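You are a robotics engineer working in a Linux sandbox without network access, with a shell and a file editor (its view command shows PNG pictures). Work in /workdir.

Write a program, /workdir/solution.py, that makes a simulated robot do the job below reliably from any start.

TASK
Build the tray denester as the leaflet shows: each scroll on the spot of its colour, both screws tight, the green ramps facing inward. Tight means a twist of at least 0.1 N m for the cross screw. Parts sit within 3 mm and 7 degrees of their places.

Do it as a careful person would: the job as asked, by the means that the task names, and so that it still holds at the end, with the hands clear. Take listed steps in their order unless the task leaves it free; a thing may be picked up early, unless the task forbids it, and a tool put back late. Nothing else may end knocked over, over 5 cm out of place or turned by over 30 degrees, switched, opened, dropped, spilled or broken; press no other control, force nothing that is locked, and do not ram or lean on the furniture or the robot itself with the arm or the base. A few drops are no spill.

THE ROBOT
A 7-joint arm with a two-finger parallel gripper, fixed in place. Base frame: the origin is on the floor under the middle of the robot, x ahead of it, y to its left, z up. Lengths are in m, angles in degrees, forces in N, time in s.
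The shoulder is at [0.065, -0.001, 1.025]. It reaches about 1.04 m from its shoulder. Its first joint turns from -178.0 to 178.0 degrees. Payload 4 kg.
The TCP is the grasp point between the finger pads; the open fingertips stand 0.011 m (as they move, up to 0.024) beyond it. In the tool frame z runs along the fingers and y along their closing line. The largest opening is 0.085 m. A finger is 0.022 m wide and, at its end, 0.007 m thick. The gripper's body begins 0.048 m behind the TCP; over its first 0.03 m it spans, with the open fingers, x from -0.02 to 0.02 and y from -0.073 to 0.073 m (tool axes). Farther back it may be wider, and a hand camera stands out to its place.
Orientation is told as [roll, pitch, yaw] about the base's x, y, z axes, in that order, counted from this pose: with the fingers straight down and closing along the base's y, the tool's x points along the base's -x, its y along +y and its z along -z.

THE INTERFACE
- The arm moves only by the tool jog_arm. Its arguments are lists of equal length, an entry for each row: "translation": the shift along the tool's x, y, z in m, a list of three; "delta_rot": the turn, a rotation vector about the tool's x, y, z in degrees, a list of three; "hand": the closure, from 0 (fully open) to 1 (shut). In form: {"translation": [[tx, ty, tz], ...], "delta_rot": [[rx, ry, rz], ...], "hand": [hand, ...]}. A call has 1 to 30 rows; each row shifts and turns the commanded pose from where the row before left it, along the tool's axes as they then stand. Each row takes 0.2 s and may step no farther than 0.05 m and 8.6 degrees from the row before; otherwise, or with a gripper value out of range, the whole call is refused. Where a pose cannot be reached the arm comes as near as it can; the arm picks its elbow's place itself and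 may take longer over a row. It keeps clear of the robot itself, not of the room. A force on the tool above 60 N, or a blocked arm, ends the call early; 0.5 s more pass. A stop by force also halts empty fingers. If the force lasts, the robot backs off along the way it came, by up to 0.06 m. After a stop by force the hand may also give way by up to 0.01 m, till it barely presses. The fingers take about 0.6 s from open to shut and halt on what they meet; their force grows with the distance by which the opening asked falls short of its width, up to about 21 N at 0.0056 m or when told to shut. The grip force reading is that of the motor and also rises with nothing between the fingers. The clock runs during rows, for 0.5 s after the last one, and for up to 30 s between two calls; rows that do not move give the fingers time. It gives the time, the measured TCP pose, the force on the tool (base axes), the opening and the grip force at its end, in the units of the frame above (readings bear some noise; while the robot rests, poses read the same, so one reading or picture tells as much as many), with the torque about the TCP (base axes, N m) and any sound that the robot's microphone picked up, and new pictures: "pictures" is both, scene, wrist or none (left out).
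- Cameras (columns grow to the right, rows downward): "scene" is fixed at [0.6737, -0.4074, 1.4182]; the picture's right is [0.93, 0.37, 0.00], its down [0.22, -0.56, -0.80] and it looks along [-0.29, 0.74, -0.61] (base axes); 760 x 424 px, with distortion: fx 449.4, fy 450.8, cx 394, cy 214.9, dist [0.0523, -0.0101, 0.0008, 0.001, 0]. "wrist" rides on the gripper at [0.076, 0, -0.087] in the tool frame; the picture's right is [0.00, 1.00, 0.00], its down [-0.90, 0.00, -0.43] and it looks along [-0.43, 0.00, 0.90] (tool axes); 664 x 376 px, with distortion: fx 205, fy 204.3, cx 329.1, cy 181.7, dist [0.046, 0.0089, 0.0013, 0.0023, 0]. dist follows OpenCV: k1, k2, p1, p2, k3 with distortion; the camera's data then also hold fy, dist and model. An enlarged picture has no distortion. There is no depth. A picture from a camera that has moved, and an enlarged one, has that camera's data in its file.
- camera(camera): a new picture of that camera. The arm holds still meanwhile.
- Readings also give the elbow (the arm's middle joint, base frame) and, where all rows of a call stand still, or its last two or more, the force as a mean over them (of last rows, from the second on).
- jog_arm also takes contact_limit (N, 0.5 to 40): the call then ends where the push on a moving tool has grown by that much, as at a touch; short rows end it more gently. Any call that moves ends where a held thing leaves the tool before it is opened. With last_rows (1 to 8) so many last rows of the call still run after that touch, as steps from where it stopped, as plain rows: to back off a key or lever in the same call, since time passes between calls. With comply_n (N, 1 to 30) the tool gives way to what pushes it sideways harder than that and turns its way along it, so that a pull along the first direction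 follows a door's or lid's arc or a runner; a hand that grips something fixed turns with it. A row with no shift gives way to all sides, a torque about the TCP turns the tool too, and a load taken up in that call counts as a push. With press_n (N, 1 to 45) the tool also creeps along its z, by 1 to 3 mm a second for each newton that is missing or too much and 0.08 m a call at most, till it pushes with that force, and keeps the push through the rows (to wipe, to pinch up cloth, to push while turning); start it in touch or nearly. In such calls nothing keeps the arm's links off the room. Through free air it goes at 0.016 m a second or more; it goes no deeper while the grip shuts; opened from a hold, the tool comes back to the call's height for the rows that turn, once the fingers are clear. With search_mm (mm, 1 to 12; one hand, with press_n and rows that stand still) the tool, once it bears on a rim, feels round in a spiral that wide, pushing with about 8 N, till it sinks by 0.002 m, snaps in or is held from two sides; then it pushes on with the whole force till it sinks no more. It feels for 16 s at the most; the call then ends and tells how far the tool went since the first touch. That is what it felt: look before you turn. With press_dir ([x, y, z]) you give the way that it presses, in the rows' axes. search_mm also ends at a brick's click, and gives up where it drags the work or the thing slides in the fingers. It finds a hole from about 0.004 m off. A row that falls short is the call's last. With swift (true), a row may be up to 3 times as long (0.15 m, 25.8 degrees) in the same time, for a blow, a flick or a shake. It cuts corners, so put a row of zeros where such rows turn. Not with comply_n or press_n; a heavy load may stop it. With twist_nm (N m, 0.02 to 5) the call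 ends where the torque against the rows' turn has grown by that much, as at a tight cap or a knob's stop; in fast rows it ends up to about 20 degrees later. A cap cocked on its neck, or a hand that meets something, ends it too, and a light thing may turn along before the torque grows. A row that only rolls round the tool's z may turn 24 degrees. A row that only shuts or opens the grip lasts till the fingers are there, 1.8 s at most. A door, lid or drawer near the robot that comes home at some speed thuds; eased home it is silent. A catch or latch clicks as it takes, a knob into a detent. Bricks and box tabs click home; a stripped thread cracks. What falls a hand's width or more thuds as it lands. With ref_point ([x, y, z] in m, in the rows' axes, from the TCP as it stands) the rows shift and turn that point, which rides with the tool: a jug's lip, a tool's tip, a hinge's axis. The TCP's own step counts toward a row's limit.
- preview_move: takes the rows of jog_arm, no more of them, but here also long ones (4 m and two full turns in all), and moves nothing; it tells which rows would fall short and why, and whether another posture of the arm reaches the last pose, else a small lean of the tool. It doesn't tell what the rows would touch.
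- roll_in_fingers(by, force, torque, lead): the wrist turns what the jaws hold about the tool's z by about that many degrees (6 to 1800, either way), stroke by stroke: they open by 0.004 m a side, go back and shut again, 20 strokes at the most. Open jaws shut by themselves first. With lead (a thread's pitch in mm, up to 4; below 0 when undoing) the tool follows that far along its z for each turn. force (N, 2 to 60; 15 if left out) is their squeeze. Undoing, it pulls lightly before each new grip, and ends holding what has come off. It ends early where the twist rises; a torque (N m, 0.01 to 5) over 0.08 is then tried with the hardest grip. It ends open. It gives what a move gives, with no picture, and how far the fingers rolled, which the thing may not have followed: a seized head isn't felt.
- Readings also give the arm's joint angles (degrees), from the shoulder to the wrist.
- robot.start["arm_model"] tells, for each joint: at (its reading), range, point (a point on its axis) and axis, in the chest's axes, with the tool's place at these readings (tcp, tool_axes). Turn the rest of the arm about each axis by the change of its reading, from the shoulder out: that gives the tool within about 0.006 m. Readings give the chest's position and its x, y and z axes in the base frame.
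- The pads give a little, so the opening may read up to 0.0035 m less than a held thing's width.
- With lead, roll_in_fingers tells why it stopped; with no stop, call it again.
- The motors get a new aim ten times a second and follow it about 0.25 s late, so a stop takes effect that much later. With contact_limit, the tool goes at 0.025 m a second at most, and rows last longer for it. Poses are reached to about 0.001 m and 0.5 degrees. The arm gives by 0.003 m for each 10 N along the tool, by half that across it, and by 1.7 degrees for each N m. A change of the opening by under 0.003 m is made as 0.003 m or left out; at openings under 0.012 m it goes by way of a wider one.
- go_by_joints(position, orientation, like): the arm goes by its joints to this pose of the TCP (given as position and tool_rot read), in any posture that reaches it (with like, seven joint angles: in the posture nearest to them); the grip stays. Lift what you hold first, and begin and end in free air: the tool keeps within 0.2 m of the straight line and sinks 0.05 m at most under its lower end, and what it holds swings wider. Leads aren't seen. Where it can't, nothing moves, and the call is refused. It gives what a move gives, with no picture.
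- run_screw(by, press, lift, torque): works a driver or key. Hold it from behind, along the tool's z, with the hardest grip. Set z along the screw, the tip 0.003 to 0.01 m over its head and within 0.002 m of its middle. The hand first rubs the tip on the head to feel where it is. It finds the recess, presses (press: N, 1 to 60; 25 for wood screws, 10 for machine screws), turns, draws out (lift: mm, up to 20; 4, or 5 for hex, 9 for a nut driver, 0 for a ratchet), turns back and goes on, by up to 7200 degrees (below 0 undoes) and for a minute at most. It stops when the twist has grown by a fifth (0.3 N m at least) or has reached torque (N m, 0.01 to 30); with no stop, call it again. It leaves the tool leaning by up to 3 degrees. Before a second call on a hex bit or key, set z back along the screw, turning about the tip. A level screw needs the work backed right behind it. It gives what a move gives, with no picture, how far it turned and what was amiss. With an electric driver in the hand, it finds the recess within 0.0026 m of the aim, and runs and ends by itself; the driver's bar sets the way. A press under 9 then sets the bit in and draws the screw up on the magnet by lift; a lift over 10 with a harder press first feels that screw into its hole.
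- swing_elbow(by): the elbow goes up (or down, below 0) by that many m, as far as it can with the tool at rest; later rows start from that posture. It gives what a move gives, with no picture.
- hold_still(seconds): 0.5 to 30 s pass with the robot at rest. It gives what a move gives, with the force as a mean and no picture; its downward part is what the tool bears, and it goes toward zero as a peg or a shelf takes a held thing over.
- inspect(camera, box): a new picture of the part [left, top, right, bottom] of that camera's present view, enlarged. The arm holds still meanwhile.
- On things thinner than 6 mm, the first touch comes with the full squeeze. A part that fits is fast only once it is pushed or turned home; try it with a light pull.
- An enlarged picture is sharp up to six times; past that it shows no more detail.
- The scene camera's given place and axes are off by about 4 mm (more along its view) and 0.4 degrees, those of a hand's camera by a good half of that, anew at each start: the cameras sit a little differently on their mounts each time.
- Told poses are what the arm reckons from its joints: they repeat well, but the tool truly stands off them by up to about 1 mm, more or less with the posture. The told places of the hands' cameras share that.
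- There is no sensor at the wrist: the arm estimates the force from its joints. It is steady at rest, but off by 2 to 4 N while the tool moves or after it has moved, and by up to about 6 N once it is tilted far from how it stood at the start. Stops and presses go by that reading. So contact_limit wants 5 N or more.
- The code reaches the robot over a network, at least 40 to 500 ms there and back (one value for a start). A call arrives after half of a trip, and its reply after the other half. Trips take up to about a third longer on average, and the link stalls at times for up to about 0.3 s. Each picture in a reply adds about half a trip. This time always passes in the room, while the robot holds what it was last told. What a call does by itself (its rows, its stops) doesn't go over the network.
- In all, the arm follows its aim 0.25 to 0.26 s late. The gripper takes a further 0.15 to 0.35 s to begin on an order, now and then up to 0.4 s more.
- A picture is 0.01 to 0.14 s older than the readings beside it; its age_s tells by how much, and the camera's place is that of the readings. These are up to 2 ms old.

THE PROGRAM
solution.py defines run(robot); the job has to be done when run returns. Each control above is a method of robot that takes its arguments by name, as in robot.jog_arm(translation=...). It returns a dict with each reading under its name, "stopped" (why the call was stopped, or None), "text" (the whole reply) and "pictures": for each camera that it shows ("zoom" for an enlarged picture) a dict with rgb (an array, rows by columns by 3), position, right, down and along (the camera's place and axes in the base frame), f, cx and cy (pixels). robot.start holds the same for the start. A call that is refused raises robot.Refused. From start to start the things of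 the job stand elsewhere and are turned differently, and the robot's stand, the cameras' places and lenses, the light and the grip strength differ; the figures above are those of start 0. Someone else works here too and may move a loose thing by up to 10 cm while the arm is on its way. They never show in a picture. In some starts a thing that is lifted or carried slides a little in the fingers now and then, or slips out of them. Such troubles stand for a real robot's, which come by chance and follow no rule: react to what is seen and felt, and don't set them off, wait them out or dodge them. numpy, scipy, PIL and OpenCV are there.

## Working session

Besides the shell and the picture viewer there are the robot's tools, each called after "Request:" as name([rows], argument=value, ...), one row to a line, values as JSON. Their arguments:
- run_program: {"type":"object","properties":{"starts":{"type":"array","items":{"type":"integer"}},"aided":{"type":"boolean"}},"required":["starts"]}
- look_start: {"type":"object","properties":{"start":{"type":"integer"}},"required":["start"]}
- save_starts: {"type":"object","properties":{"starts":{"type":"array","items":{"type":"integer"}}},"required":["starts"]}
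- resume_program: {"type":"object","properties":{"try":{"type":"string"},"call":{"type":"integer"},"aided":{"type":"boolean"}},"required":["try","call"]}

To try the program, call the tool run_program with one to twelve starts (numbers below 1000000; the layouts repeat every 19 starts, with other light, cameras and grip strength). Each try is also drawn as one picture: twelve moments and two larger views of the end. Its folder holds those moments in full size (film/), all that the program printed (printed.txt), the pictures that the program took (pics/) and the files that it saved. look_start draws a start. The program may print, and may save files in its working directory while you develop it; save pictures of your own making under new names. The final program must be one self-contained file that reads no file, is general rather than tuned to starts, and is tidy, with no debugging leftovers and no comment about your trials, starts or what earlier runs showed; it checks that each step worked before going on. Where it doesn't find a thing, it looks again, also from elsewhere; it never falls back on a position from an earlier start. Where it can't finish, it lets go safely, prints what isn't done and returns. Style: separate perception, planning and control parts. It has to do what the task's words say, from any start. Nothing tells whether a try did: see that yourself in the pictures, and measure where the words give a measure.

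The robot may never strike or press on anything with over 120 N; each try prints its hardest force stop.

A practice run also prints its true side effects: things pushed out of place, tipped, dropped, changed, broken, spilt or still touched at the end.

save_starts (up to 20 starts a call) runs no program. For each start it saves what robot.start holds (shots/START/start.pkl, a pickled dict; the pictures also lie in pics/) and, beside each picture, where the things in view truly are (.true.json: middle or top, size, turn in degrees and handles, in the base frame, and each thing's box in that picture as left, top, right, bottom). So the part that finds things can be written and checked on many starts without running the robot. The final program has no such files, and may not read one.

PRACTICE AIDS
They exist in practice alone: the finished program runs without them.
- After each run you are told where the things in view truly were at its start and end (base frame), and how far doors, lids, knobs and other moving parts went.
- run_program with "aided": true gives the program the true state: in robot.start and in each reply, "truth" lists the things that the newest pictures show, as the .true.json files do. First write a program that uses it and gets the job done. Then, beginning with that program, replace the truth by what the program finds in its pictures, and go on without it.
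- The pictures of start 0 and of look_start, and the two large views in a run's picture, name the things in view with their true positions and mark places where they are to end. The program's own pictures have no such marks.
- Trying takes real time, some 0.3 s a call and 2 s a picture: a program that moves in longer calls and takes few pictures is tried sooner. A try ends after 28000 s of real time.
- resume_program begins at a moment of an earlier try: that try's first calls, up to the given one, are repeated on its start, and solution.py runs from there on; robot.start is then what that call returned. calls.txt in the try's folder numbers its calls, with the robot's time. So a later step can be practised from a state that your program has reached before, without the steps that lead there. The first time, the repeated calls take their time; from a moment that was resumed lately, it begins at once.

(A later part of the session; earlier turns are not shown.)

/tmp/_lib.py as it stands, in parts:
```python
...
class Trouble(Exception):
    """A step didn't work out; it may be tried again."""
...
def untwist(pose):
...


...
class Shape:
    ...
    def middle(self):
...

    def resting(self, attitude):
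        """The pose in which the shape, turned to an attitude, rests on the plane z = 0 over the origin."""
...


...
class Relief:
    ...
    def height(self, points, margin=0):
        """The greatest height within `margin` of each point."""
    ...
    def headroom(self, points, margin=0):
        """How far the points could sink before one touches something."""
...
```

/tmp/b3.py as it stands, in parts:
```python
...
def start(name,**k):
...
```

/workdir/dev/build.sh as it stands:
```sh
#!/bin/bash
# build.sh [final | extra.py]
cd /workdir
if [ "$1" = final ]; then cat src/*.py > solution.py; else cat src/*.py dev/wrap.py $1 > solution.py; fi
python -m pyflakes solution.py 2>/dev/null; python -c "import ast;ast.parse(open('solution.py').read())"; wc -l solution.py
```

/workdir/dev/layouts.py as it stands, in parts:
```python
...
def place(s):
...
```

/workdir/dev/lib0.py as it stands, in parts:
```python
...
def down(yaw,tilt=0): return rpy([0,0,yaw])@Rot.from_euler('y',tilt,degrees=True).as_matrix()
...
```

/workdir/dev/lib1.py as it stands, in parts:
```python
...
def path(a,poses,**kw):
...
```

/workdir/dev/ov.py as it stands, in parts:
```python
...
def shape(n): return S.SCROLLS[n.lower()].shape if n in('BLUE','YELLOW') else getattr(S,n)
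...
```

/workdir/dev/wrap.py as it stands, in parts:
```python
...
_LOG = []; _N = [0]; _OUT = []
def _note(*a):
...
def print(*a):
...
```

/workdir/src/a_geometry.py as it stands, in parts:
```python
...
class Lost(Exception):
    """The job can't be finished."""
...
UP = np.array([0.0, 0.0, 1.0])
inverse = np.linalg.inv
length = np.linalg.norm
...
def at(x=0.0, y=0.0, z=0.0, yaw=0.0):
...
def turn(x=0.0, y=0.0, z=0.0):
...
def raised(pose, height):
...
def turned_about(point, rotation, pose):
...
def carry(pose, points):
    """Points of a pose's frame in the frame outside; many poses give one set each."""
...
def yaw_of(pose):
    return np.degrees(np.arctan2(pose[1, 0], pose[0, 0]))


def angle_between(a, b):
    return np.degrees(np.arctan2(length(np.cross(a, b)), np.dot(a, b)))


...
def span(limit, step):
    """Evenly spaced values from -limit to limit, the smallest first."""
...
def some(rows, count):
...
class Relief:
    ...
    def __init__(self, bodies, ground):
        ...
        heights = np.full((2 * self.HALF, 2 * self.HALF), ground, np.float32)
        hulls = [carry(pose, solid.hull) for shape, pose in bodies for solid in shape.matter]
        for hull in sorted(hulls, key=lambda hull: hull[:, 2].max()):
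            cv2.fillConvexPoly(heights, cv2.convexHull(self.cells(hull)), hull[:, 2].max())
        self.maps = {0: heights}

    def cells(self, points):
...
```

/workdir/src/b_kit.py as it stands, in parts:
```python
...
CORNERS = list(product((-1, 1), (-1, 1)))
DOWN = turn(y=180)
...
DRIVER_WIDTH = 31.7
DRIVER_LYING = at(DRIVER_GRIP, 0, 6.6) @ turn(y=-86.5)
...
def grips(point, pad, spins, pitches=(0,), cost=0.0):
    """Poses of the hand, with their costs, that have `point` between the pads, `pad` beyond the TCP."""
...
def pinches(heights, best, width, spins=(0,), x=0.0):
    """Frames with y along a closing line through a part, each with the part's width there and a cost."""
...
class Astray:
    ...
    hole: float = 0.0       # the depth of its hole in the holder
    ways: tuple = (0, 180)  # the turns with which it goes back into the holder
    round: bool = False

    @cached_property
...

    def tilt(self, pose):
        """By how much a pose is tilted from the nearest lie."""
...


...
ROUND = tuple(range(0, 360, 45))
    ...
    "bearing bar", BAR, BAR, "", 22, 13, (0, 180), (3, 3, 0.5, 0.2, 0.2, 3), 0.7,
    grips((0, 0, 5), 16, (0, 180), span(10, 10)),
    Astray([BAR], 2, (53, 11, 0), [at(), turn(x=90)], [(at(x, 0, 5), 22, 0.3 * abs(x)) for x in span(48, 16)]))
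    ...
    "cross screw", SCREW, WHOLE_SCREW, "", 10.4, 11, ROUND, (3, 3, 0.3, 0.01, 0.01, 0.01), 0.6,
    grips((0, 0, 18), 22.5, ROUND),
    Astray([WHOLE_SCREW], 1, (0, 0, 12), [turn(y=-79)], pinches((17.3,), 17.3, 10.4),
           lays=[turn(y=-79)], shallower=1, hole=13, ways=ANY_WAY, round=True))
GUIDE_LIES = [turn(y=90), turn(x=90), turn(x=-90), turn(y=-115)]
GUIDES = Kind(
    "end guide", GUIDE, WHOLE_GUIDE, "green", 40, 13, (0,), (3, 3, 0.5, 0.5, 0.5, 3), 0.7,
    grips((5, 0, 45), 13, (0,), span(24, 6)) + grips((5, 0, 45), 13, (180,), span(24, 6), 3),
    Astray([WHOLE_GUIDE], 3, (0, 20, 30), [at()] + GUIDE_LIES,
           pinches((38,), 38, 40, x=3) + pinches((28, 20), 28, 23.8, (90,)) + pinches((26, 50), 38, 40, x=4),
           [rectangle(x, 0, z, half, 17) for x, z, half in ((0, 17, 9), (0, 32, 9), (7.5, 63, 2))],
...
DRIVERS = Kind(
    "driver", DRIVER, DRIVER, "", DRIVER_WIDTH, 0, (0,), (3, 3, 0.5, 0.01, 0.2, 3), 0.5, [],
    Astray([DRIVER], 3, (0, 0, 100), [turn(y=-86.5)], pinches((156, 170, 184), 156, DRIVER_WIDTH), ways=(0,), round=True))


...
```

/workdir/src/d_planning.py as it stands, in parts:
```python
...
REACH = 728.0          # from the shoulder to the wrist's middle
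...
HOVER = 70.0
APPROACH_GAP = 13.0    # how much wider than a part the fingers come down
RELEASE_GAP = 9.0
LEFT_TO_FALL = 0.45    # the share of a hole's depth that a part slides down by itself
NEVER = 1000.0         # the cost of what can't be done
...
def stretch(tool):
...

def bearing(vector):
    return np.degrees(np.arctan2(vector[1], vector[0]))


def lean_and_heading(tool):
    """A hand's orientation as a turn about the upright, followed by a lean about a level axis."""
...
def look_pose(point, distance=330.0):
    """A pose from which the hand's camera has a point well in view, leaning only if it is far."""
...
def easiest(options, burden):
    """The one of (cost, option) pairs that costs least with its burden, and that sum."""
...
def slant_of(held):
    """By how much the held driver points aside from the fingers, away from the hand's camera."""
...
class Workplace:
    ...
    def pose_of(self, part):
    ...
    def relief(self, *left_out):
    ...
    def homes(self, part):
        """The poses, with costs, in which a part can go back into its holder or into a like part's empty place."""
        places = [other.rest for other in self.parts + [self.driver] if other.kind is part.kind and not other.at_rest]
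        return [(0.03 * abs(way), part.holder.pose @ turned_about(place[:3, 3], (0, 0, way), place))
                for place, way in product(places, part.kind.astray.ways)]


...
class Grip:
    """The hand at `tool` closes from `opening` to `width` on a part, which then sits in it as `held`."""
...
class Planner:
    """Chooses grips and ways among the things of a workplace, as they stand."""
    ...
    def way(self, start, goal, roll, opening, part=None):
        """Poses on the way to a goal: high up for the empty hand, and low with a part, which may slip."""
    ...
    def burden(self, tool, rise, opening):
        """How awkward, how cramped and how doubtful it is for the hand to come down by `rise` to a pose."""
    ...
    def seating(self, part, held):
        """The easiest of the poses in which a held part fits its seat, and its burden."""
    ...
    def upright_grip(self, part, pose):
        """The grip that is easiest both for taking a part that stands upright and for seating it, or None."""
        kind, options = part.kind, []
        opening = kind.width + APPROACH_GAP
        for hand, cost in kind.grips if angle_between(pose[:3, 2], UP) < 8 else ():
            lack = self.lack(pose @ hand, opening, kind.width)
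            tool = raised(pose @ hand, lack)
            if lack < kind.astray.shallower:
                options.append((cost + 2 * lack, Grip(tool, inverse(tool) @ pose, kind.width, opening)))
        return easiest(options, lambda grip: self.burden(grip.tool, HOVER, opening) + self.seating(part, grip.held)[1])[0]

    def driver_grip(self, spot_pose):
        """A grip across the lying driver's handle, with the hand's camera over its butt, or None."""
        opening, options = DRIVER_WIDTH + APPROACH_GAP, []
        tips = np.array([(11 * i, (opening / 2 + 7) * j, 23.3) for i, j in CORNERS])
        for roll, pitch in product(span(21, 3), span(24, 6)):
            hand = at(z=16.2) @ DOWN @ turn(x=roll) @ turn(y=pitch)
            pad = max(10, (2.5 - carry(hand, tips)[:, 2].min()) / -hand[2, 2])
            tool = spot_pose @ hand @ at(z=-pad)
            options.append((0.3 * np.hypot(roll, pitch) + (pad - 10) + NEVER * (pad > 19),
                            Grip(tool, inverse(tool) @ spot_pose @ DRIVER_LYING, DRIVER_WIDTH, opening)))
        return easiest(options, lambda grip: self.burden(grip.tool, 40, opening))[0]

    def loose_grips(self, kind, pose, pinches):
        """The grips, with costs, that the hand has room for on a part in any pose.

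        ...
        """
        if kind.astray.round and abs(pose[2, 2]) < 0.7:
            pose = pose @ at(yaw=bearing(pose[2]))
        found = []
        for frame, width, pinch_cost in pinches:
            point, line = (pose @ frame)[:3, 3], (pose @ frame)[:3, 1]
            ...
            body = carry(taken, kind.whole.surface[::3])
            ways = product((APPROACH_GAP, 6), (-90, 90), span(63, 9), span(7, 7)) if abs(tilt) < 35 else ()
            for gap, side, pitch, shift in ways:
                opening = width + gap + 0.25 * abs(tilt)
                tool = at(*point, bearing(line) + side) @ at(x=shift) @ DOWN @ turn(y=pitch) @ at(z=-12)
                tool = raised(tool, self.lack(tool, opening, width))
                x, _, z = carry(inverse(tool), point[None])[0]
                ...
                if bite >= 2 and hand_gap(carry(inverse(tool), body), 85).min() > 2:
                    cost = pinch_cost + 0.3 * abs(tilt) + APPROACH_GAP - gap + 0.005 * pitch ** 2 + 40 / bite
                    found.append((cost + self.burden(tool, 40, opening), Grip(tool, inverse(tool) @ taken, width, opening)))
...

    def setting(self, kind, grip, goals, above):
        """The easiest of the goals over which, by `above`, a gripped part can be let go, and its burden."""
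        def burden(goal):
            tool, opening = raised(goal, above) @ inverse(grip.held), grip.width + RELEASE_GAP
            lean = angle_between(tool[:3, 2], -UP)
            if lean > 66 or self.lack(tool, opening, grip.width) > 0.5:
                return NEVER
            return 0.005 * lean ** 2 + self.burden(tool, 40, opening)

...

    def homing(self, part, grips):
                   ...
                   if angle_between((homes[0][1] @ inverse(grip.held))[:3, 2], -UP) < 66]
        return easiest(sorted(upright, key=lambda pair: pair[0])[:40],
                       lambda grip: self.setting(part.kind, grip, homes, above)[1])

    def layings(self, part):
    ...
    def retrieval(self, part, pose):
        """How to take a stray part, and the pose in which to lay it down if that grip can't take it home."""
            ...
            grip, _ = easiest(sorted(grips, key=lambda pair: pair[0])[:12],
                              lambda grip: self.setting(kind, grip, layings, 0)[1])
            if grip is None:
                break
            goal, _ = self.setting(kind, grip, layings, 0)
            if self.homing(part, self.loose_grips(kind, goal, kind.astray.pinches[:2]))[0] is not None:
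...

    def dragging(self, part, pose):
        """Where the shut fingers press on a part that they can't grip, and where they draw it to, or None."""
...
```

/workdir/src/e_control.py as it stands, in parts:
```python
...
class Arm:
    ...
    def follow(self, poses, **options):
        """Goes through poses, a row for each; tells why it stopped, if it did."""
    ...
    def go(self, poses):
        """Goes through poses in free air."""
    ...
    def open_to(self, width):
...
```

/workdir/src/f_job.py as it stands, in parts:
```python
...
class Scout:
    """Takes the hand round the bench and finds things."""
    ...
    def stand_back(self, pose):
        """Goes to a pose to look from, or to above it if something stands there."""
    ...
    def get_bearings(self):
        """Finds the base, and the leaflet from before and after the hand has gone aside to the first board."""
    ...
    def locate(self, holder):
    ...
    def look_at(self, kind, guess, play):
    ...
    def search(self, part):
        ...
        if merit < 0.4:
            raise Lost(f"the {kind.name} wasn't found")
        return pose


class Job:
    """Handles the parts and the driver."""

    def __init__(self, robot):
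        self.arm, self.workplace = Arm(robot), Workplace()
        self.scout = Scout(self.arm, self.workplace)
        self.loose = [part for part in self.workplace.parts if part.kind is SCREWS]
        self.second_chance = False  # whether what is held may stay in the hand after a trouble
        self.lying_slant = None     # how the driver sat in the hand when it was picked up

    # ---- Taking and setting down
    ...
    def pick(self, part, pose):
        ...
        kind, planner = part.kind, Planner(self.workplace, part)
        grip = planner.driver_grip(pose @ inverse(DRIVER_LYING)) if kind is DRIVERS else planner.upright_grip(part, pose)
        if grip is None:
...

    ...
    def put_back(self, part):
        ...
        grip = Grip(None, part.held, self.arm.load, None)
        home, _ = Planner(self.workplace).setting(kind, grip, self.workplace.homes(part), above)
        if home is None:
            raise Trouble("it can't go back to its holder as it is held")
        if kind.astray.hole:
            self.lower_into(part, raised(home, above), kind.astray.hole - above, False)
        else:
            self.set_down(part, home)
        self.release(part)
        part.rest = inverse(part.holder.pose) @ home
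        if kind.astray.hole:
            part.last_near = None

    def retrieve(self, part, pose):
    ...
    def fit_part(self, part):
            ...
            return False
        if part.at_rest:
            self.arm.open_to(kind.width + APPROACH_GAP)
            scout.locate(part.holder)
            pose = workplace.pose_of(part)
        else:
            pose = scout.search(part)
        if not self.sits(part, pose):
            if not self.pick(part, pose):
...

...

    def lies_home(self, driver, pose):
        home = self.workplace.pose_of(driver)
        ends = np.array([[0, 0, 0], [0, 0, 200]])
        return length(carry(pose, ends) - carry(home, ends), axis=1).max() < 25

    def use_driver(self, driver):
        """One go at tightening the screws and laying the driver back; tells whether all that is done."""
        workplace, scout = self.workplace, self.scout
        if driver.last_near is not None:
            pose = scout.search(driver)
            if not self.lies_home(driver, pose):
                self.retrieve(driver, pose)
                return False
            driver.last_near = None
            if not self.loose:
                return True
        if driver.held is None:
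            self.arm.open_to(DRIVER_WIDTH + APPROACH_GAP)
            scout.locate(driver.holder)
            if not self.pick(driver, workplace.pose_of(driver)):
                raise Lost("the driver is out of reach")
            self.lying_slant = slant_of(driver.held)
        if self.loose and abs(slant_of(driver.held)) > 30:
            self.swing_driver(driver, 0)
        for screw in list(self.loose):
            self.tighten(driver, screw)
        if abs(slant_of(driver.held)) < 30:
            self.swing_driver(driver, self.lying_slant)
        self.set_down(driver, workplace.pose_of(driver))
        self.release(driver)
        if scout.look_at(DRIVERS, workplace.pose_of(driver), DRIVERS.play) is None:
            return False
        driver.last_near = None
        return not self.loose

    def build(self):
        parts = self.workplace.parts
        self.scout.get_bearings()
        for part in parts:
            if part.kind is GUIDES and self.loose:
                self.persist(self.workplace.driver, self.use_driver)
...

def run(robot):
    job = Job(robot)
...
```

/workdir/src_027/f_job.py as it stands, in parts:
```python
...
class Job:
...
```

```bash
cd /workdir; python - <<'E'
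def sub(p,*pairs):
    s=open(p).read()
    for a,b in pairs:
        assert s.count(a)==1,(p,s.count(a),a)
        s=s.replace(a,b)
    open(p,'w').write(s)
sub('src/a_geometry.py',("""        hulls = [carry(pose, solid.hull) for shape, pose in bodies for solid in shape.matter]
        for hull in sorted(hulls, key=lambda hull: hull[:, 2].max()):
            cv2.fillConvexPoly(heights, cv2.convexHull(self.cells(hull)), hull[:, 2].max())
        self.maps = {0: heights}
""","""        for hull in (carry(pose, solid.hull) for shape, pose in bodies for solid in shape.matter):
            cells, faces = self.cells(hull), np.unique(ConvexHull(hull).equations.round(4), axis=0)
            outline = cv2.convexHull(cells - cells.min(0))
            cover = cv2.fillConvexPoly(np.zeros(np.ptp(cells, axis=0)[::-1] + 1, np.uint8), outline, 1)
            x, y = (np.argwhere(cover)[:, ::-1] + cells.min(0)).T
            a, b, c, d = some(faces[faces[:, 2] > 0.2], 8).T[..., None]
            tops = (-(a * (x - self.HALF) + b * (y - self.HALF) + d) / c).min(0)
            heights[y, x] = np.maximum(heights[y, x], np.minimum(tops, hull[:, 2].max()))
        self.maps = {0: heights}
"""))
sub('src/b_kit.py',
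("""    ways: tuple = (0, 180)  # the turns with which it goes back into the holder
    round: bool = False
""","""    ways: tuple = (0, 180)  # the turns about its z with which it goes back into the holder
    rolls: tuple = (0,)     # how far from level the pads may close on it
    round: bool = False
"""),
("""    def tilt(self, pose):""","""    def righted(self, pose):
        \"\"\"The same pose, but with its x upward if it is round and lies down.\"\"\"
        return pose @ at(yaw=bearing(pose[2])) if self.round and abs(pose[2, 2]) < 0.7 else pose

    def tilt(self, pose):"""),
("""    grips((0, 0, 5), 16, (0, 180), span(10, 10)),""","""    [grip for x in span(8, 8) for grip in grips((x, 0, 5), 16, (0, 180), span(10, 10), 0.5 * abs(x))],"""),
("grips((0, 0, 18), 22.5, ROUND)","grips((0, 0, 18), 21, ROUND)"),
("""pinches((156, 170, 184), 156, DRIVER_WIDTH), ways=(0,), round=True))""","""pinches((156, 170, 184), 156, DRIVER_WIDTH),
           ways=span(42, 6), rolls=span(20, 10), round=True))"""))
sub('src/a_geometry.py',("""def angle_between(a, b):""","""def bearing(vector):
    return np.degrees(np.arctan2(vector[1], vector[0]))


def angle_between(a, b):"""),
("""    return np.degrees(np.arctan2(pose[1, 0], pose[0, 0]))""","""    return bearing(pose[:, 0])"""))
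sub('src/d_planning.py',("""def bearing(vector):
    return np.degrees(np.arctan2(vector[1], vector[0]))


""",""),
("""APPROACH_GAP = 13.0    # how much wider than a part the fingers come down
""","""APPROACH_GAP = 13.0    # how much wider than a part the fingers come down
NARROW_GAP = 6.0       # the same where there is little room
"""),
("""        return [(0.03 * abs(way), part.holder.pose @ turned_about(place[:3, 3], (0, 0, way), place))
""","""        return [(0.03 * abs(way), part.holder.pose @ place @ at(yaw=way))
"""),
("""        opening = kind.width + APPROACH_GAP
        for hand, cost in kind.grips if angle_between(pose[:3, 2], UP) < 8 else ():
            lack = self.lack(pose @ hand, opening, kind.width)
            tool = raised(pose @ hand, lack)
            if lack < kind.astray.shallower:
                options.append((cost + 2 * lack, Grip(tool, inverse(tool) @ pose, kind.width, opening)))
        return easiest(options, lambda grip: self.burden(grip.tool, HOVER, opening) + self.seating(part, grip.held)[1])[0]
""","""        for (hand, cost), gap in product(kind.grips, (APPROACH_GAP, NARROW_GAP)):
            lack = self.lack(pose @ hand, kind.width + gap, kind.width)
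            tool = raised(pose @ hand, lack)
            if lack < kind.astray.shallower and angle_between(pose[:3, 2], UP) < 8:
                options.append((cost + 2 * lack + 3 * (APPROACH_GAP - gap),
                                Grip(tool, inverse(tool) @ pose, kind.width, kind.width + gap)))
        return easiest(options, lambda grip: self.burden(grip.tool, HOVER, grip.opening) + self.seating(part, grip.held)[1])[0]
"""),
("""    def driver_grip(self, spot_pose):
        \"\"\"A grip across the lying driver's handle, with the hand's camera over its butt, or None.\"\"\"
        opening, options = DRIVER_WIDTH + APPROACH_GAP, []
        tips = np.array([(11 * i, (opening / 2 + 7) * j, 23.3) for i, j in CORNERS])
        for roll, pitch in product(span(21, 3), span(24, 6)):
            hand = at(z=16.2) @ DOWN @ turn(x=roll) @ turn(y=pitch)
            pad = max(10, (2.5 - carry(hand, tips)[:, 2].min()) / -hand[2, 2])
            tool = spot_pose @ hand @ at(z=-pad)
            options.append((0.3 * np.hypot(roll, pitch) + (pad - 10) + NEVER * (pad > 19),
                            Grip(tool, inverse(tool) @ spot_pose @ DRIVER_LYING, DRIVER_WIDTH, opening)))
        return easiest(options, lambda grip: self.burden(grip.tool, 40, opening))[0]
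""","""    def driver_grip(self, pose):
        \"\"\"A grip across the handle of the driver that lies flat, with the hand's camera over its butt, or None.\"\"\"
        opening, options, ground = DRIVER_WIDTH + APPROACH_GAP, [], pose @ inverse(DRIVER_LYING)
        tips = np.array([(11 * i, (opening / 2 + 7) * j, 23.3) for i, j in CORNERS])
        for roll, pitch in product(span(21, 3), span(24, 6)):
            hand = at(z=16.2) @ DOWN @ turn(x=roll) @ turn(y=pitch)
            pad = max(10, (2.5 - carry(hand, tips)[:, 2].min()) / -hand[2, 2])
            tool = ground @ hand @ at(z=-pad)
            if pad < 19 and angle_between(ground[:3, 2], UP) < 8 and self.lack(tool, opening) < 3:
                options.append((0.3 * np.hypot(roll, pitch) + pad, Grip(tool, inverse(tool) @ pose, DRIVER_WIDTH, opening)))
        return easiest(options, lambda grip: self.burden(grip.tool, 40, opening))[0]
"""),
("""        if kind.astray.round and abs(pose[2, 2]) < 0.7:
            pose = pose @ at(yaw=bearing(pose[2]))
        found = []
""","""        found, pose = [], kind.astray.righted(pose)
"""),
("""            ways = product((APPROACH_GAP, 6), (-90, 90), span(63, 9), span(7, 7)) if abs(tilt) < 35 else ()
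            for gap, side, pitch, shift in ways:
                opening = width + gap + 0.25 * abs(tilt)
                tool = at(*point, bearing(line) + side) @ at(x=shift) @ DOWN @ turn(y=pitch) @ at(z=-12)
""","""            ways = product((APPROACH_GAP, NARROW_GAP), (-90, 90), kind.astray.rolls, span(63, 9), span(7, 7))
            for gap, side, roll, pitch, shift in ways if abs(tilt) < 35 else ():
                opening = width + gap + 0.25 * abs(tilt)
                tool = at(*point, bearing(line) + side) @ at(x=shift) @ DOWN @ turn(x=roll) @ turn(y=pitch) @ at(z=-12)
"""),
("""cost = pinch_cost + 0.3 * abs(tilt) + APPROACH_GAP - gap""","""cost = pinch_cost + 0.3 * (abs(tilt) + abs(roll)) + APPROACH_GAP - gap"""),
("""    def setting(self, kind, grip, goals, above):
        \"\"\"The easiest of the goals over which, by `above`, a gripped part can be let go, and its burden.\"\"\"
""","""    def setting(self, grip, goals, above, slack=0.0):
        \"\"\"The easiest of the goals over which, by `above`, a gripped part can be let go, and its burden.

        With `slack`, the hand may come that much nearer to things than is planned for.
        \"\"\"
"""),
("""            if lean > 66 or self.lack(tool, opening, grip.width) > 0.5:
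                return NEVER
""","""            if lean > 66 + slack or self.lack(raised(tool, slack), opening, grip.width) > 0.5:
                return NEVER
"""),
("self.setting(part.kind, grip, homes, above)","self.setting(grip, homes, above)"),
("lambda grip: self.setting(kind, grip, layings, 0)[1]","lambda grip: self.setting(grip, layings, 0)[1]"),
("goal, _ = self.setting(kind, grip, layings, 0)","goal, _ = self.setting(grip, layings, 0)"))
s=open('src/f_job.py').read()
a=s.index("    def lies_home"); b=s.index("def run(robot)")
s=s[:a]+'''    def lies_home(self, driver, pose):
        ends = np.array([[0, 0, 0], [0, 0, 200]])
        return length(carry(pose, ends) - carry(self.workplace.pose_of(driver), ends), axis=1).max() < 35

    def use_driver(self, driver):
        """One go at tightening the screws and laying the driver back; tells whether all that is done."""
        if driver.held is None:
            pose = self.scout.find(driver)
            if not self.loose and self.lies_home(driver, pose):
                driver.last_near = None
                return True
            if not (self.loose and self.pick(driver, pose)):
                self.retrieve(driver, pose)
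                return False
            self.swing_driver(driver, 0)
            for screw in list(self.loose):
                self.tighten(driver, screw)
        home = self.workplace.pose_of(driver)
        if abs(slant_of(driver.held)) < 30:
            grip = Planner(self.workplace).driver_grip(home)
            self.swing_driver(driver, 90 if grip is None else slant_of(grip.held))
        self.put_back(driver)
        if self.scout.look_at(DRIVERS, home, DRIVERS.play) is None:
            return False
        driver.last_near = None
        return not self.loose

    def tighten_screws(self):
        try:
            self.persist(self.workplace.driver, self.use_driver)
        except Lost:
            if self.loose:
                raise
            print("The driver isn't back in its place.")

    def build(self):
        self.scout.get_bearings()
        for part in self.workplace.parts:
            if part.kind is GUIDES and self.loose:
                self.tighten_screws()
            self.persist(part, self.fit_part)
        self.scout.stand_back(look_pose(self.workplace.base[:3, 3]))


'''+s[b:]
open('src/f_job.py','w').write(s)
sub('src/f_job.py',("        self.lying_slant = None     # how the driver sat in the hand when it was picked up\n",""),
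("planner.driver_grip(pose @ inverse(DRIVER_LYING))","planner.driver_grip(pose)"),
("setting(kind, grip, self.workplace.homes(part), above)","setting(grip, self.workplace.homes(part), above, 4)"),
("""        part.rest = inverse(part.holder.pose) @ home
        if kind.astray.hole:
            part.last_near = None
""","""        if kind.astray.hole:
            part.rest, part.last_near = inverse(part.holder.pose) @ home, None
"""),
("""        if part.at_rest:
            self.arm.open_to(kind.width + APPROACH_GAP)
            scout.locate(part.holder)
            pose = workplace.pose_of(part)
        else:
            pose = scout.search(part)
""","""        pose = scout.find(part)
"""),
("""            raise Lost(f"the {kind.name} wasn't found")
        return pose
""","""            raise Lost(f"the {kind.name} wasn't found")
        return pose

    def find(self, part):
        if not part.at_rest:
            return part.kind.astray.righted(self.search(part))
        self.arm.open_to(part.kind.width + APPROACH_GAP)
        self.locate(part.holder)
        return self.workplace.pose_of(part)
"""))
E
sed -i '/w.driver.seat=/d' dev/layouts.py
cat > dev/plan_test.py <<'E'
import sys,time; sys.path.insert(0,'/workdir/dev')
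from layouts import *
for s in map(int,sys.argv[1:]):
    w=place(s); out=[]; t=time.time()
    for p in w.parts:
        if p.kind is GUIDES and p is w.parts[8]:
            d=w.driver; pl=Planner(w,d); g=pl.driver_grip(w.pose_of(d))
            out.append('DRV '+('NONE' if g is None else 'l%.0f c%.0f s%.0f'%(pl.lack(g.tool,g.opening),pl.burden(g.tool,40,g.opening),slant_of(g.held))))
        pl=Planner(w,p); pose=w.pose_of(p); g=pl.upright_grip(p,pose)
        if g is None: out.append(p.kind.name[:5]+' NONE'); p.placed=True; continue
        lack=min(length((pose@h-g.tool)[:3]) for h,_ in p.kind.grips)
        c=pl.burden(g.tool,HOVER,g.opening); p.held=g.held; pl=Planner(w); seat,c2=pl.seating(p,g.held)
        if lack>0.5 or c>20 or c2>20 or g.opening-g.width<12: out.append('%s l%.0f g%.0f c%.0f/%.0f'%(p.kind.name.split()[-1][:3],lack,g.opening-g.width,c,c2))
        p.held=None; p.placed=True
    print(s,'%.0fs'%(time.time()-t),' | '.join(out),flush=True)
E
python dev/plan_test.py $(seq 0 18)
```

```text
0 2s DRV l0 c3 s87
1 2s DRV l0 c4 s80
2 2s DRV l0 c3 s86
3 2s DRV l0 c4 s86
4 2s DRV l0 c3 s86
5 2s DRV l0 c4 s87
6 2s DRV l0 c3 s87
7 2s DRV l0 c3 s86
8 2s DRV l0 c4 s69
9 2s DRV l0 c4 s86
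10 2s DRV l0 c4 s86
11 2s DRV l0 c3 s75
12 2s DRV l0 c4 s81
13 2s DRV l0 c3 s86
14 2s DRV l0 c3 s86
15 2s DRV l0 c7 s74
16 2s DRV l0 c3 s86
17 2s DRV l0 c3 s86
18 2s DRV l0 c3 s63
```

```bash
cd /workdir; cat > dev/stray_test.py <<'E'
import sys,time,collections; sys.path.insert(0,'/workdir/dev')
from layouts import *
rng=np.random.default_rng(int(sys.argv[1])); N=int(sys.argv[2])
for k in map(int,sys.argv[3:]):
    cnt=collections.Counter(); t=time.time(); bad=[]
    for n in range(N):
        s=rng.integers(19); w=place(s)
        p=w.driver if k==15 else w.parts[k]
        for q in w.parts[:8 if k==15 else k]: q.placed=True
        p.last_near=np.zeros(3); pl=Planner(w,p); a=carry(w.pose_of(p),p.kind.whole.middle[None])[0]; b=w.base[:3,3] if k==15 else (w.base@p.seat)[:3,3]
        for _ in range(500):
            xy=(a+(b-a)*rng.random())[:2]+rng.normal(size=2)*30; li=rng.integers(len(p.kind.astray.lies))
            pose=at(*xy,740,rng.random()*360)@p.kind.whole.resting(p.kind.astray.lies[li])
            pts=carry(pose,p.kind.whole.surface); h=-pl.relief.headroom(pts); pose=raised(pose,h)
            mid=carry(pose,p.kind.whole.middle[None])
            if abs(pl.relief.height(mid)[0]-740-h)<2 and h<32 and (inverse(w.base)@pose)[1,3]>-170: break
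        else: continue
        if k<15 and pl.upright_grip(p,pose) is not None: r='pick'
        else:
            g,laid=pl.retrieval(p,pose)
            r=('home' if laid is None else 'lay') if g is not None else 'drag' if pl.dragging(p,pose) is not None else 'NONE'
            if g is None: bad.append((r,int(s),int(li),np.round((inverse(w.base)@mid[0].tolist().__add__([1]))[:3]).astype(int).tolist(),len(pl.loose_grips(p.kind,pose,p.kind.astray.pinches))))
        cnt[(int(li),r)]+=1
    print(k,p.kind.name,'%.1fs'%((time.time()-t)/N),dict(sorted(cnt.items())),bad,flush=True)
E
(python dev/stray_test.py 1 14 0 3 4 6 8 > /tmp/a.txt 2>&1 &  python dev/stray_test.py 2 14 9 10 13 14 15 > /tmp/b.txt 2>&1; wait; cat /tmp/a.txt /tmp/b.txt)
```

```text
0 blue scroll 0.8s {(0, 'drag'): 1, (0, 'home'): 2, (0, 'pick'): 2, (1, 'drag'): 3, (1, 'home'): 1, (1, 'lay'): 5} [('drag', 17, 1, [-41, 16, -12], 0), ('drag', 13, 0, [-39, -20, -6], 0), ('drag', 9, 1, [-33, -21, -12], 0), ('drag', 11, 1, [-141, -80, -11], 0)]
3 blue scroll 0.7s {(0, 'home'): 1, (0, 'pick'): 8, (1, 'home'): 3, (1, 'lay'): 2} []
4 bearing bar 0.3s {(0, 'pick'): 5, (1, 'drag'): 9} [('drag', 0, 1, [194, -147, 8], 0), ('drag', 5, 1, [170, -30, -19], 0), ('drag', 12, 1, [224, -155, 1], 0), ('drag', 17, 1, [149, -95, -19], 0), ('drag', 6, 1, [199, -42, 1], 0), ('drag', 3, 1, [251, -114, 1], 0), ('drag', 17, 1, [199, -138, 1], 0), ('drag', 5, 1, [216, -68, 1], 0), ('drag', 7, 1, [166, -34, -19], 0)]
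6 cross screw 0.6s {(0, 'NONE'): 4, (0, 'drag'): 5, (0, 'home'): 3, (0, 'lay'): 2} [('NONE', 6, 0, [52, 11, -25], 0), ('drag', 2, 0, [127, -5, -25], 0), ('drag', 6, 0, [138, -41, -25], 0), ('drag', 8, 0, [200, -47, -25], 0), ('NONE', 0, 0, [52, 29, -25], 0), ('NONE', 11, 0, [121, 21, -25], 0), ('drag', 2, 0, [178, -54, -25], 0), ('NONE', 6, 0, [116, -72, -19], 0), ('drag', 15, 0, [24, 9, -25], 0)]
8 end guide 0.8s {(0, 'pick'): 4, (1, 'home'): 1, (1, 'lay'): 3, (2, 'home'): 1, (2, 'lay'): 1, (3, 'lay'): 2, (4, 'drag'): 1, (4, 'lay'): 1} [('drag', 2, 4, [-14, -1, -19], 0)]
9 end guide 0.8s {(0, 'home'): 1, (0, 'pick'): 3, (1, 'drag'): 1, (1, 'home'): 1, (2, 'home'): 1, (2, 'lay'): 1, (3, 'drag'): 1, (3, 'lay'): 1, (4, 'drag'): 1, (4, 'home'): 1, (4, 'lay'): 2} [('drag', 5, 4, [281, 6, -19], 0), ('drag', 13, 3, [35, 15, -10], 0), ('drag', 12, 1, [333, -48, 2], 0)]
10 guide rod 0.1s {(0, 'pick'): 13, (1, 'home'): 1} []
13 guide rod 0.9s {(0, 'pick'): 7, (1, 'home'): 5, (1, 'lay'): 2} []
14 top frame 0.1s {(0, 'pick'): 14} []
15 driver 2.2s {(0, 'NONE'): 3, (0, 'home'): 11} [('NONE', 15, 0, [357, 44, -17], 464), ('NONE', 15, 0, [446, 19, -17], 385), ('NONE', 8, 0, [369, 57, -17], 269)]
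```

```bash
cd /workdir; python - <<'E'
def sub(p,*pairs):
    s=open(p).read()
    for a,b in pairs:
        assert s.count(a)==1,(p,s.count(a),a)
        s=s.replace(a,b)
    open(p,'w').write(s)
sub('src/d_planning.py',
("""            if lean > 66 + slack or self.lack(raised(tool, slack), opening, grip.width) > 0.5:
""","""            if lean > 66 + slack or stretch(tool) > REACH or self.lack(raised(tool, slack), opening, grip.width) > 0.5:
"""),
("""        return easiest(sorted(upright, key=lambda pair: pair[0])[:40],
                       lambda grip: self.setting(grip, homes, above)[1])
""","""        return easiest(upright, lambda grip: self.setting(grip, homes, above)[1])
"""))
sub('src/b_kit.py',("pinches((17.3,), 17.3, 10.4),\n","pinches((17.3,), 17.3, 10.4) + [(at(z=10) @ turn(x=90), 19.6, 15)],\n"))
E
cat > dev/x_trace.py <<'E'

# ---- dev: trace of recoveries
_rec = recognise
def recognise(views, kind, point, radius, relief, niches):
    r = _rec(views, kind, point, radius, relief, niches)
    T = [t for e in _LOG[-3:] for t in (e['truth'] or []) if kind.name.split()[-1] in t['name']]
    def d(p):
        m = carry(p, kind.whole.middle[None])[0]
        return '%s ax%s off%s' % (np.round(m).astype(int).tolist(), np.round(p[:3, 2], 2).tolist(), min([round(length(m - 1000 * np.array(t['centre']))) for t in T] or [-1]))
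    _note('   REC', kind.name, 'pic', _N[0] - 3, 'r%.0f' % radius, ' ; '.join('%.2f %s' % (m, d(p)) for m, p in r[:2]))
    _LOG[-1]['rec'] = dict(kind=kind.name, point=point, radius=radius, found=r[:5], views=[(v.camera, v.tool, v.opening) for v in views],
        state=(_JOB[-1].workplace.base, _JOB[-1].workplace.leaflet, [h.pose for h in _JOB[-1].workplace.holders], [(p.rest, p.placed, p.last_near) for p in _JOB[-1].workplace.parts + [_JOB[-1].workplace.driver]]))
    return r
_ret = Planner.retrieval
def _r(self, part, pose):
    g, laid = _ret(self, part, pose)
    _note('   PLAN', part.kind.name, 'none' if g is None else ('home' if laid is None else 'lay') + ' w%.0f/%.0f lean%.0f' % (g.width, g.opening, angle_between(g.tool[:3, 2], -UP)), 'base-rel', np.round(untwist(inverse(self.workplace.base) @ pose)).astype(int).tolist())
    return g, laid
Planner.retrieval = _r
_per = Job.persist
def _p(self, part, step):
    _note('== PART', (self.workplace.parts + [self.workplace.driver]).index(part), part.kind.name, 'call', self.arm.robot.k); _per(self, part, step)
Job.persist = _p
E
cat > dev/x_sab.py <<'E'

# ---- dev: lets go of parts on the way, to practise getting them back
_travel = Scout.travel; _SAB = {}
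def _t(self, goal, part=None):
    arm, w = self.arm, self.workplace
    if not _SAB:
        _SAB['rng'] = np.random.default_rng(int(np.asarray(arm.robot.start['pictures']['scene']['rgb'], np.int64).sum()) + SEED)
        _SAB['todo'] = {p: _SAB['rng'].random() for k, p in enumerate(w.parts + [w.driver]) if _SAB['rng'].random() < CHANCE[k]}
    if part not in _SAB['todo'] or part.kind is DRIVERS and len(_JOB[-1].loose) == 2 and _SAB['rng'].random() < 0.4: return _travel(self, goal, part)
    poses = Planner(w).way(arm.aim, goal, arm.roll, arm.opening, part); k = max(1, int(_SAB['todo'].pop(part) * (len(poses) - 3)))
    arm.go(poses[:k]); width, arm.load = arm.load, None
    _note('   DROP', part.kind.name, 'base-rel', np.round(carry(inverse(w.base) @ arm.pose @ part.held, part.kind.whole.middle[None])[0]).astype(int).tolist())
    arm.closure = float(np.clip(1 - (width + 5) / 85, 0, 1)); arm.follow(poses[k:k + 3]); arm.open_to(0)
    raise Trouble("let go for practice")
Scout.travel = _t
SEED = 0
CHANCE = [0.25] * 4 + [0.25] * 2 + [0.3] * 2 + [0.4] * 2 + [0.3] * 4 + [0.5, 0.5]
E
python dev/stray_test.py 2 14 15 6; dev/build.sh "dev/x_trace.py dev/x_sab.py"
```

```text
15 driver 1.6s {(0, 'home'): 14} []
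6 cross screw 0.7s {(0, 'NONE'): 3, (0, 'drag'): 4, (0, 'home'): 4, (0, 'lay'): 3} [('drag', 13, 0, [43, 11, -25], 0), ('NONE', 16, 0, [29, 25, -25], 0), ('drag', 2, 0, [15, 9, -25], 10), ('drag', 3, 0, [104, 28, 5], 12), ('drag', 2, 0, [101, -78, 5], 20), ('NONE', 8, 0, [4, 25, -25], 0), ('NONE', 4, 0, [50, -7, -25], 0)]
2143 solution.py
```

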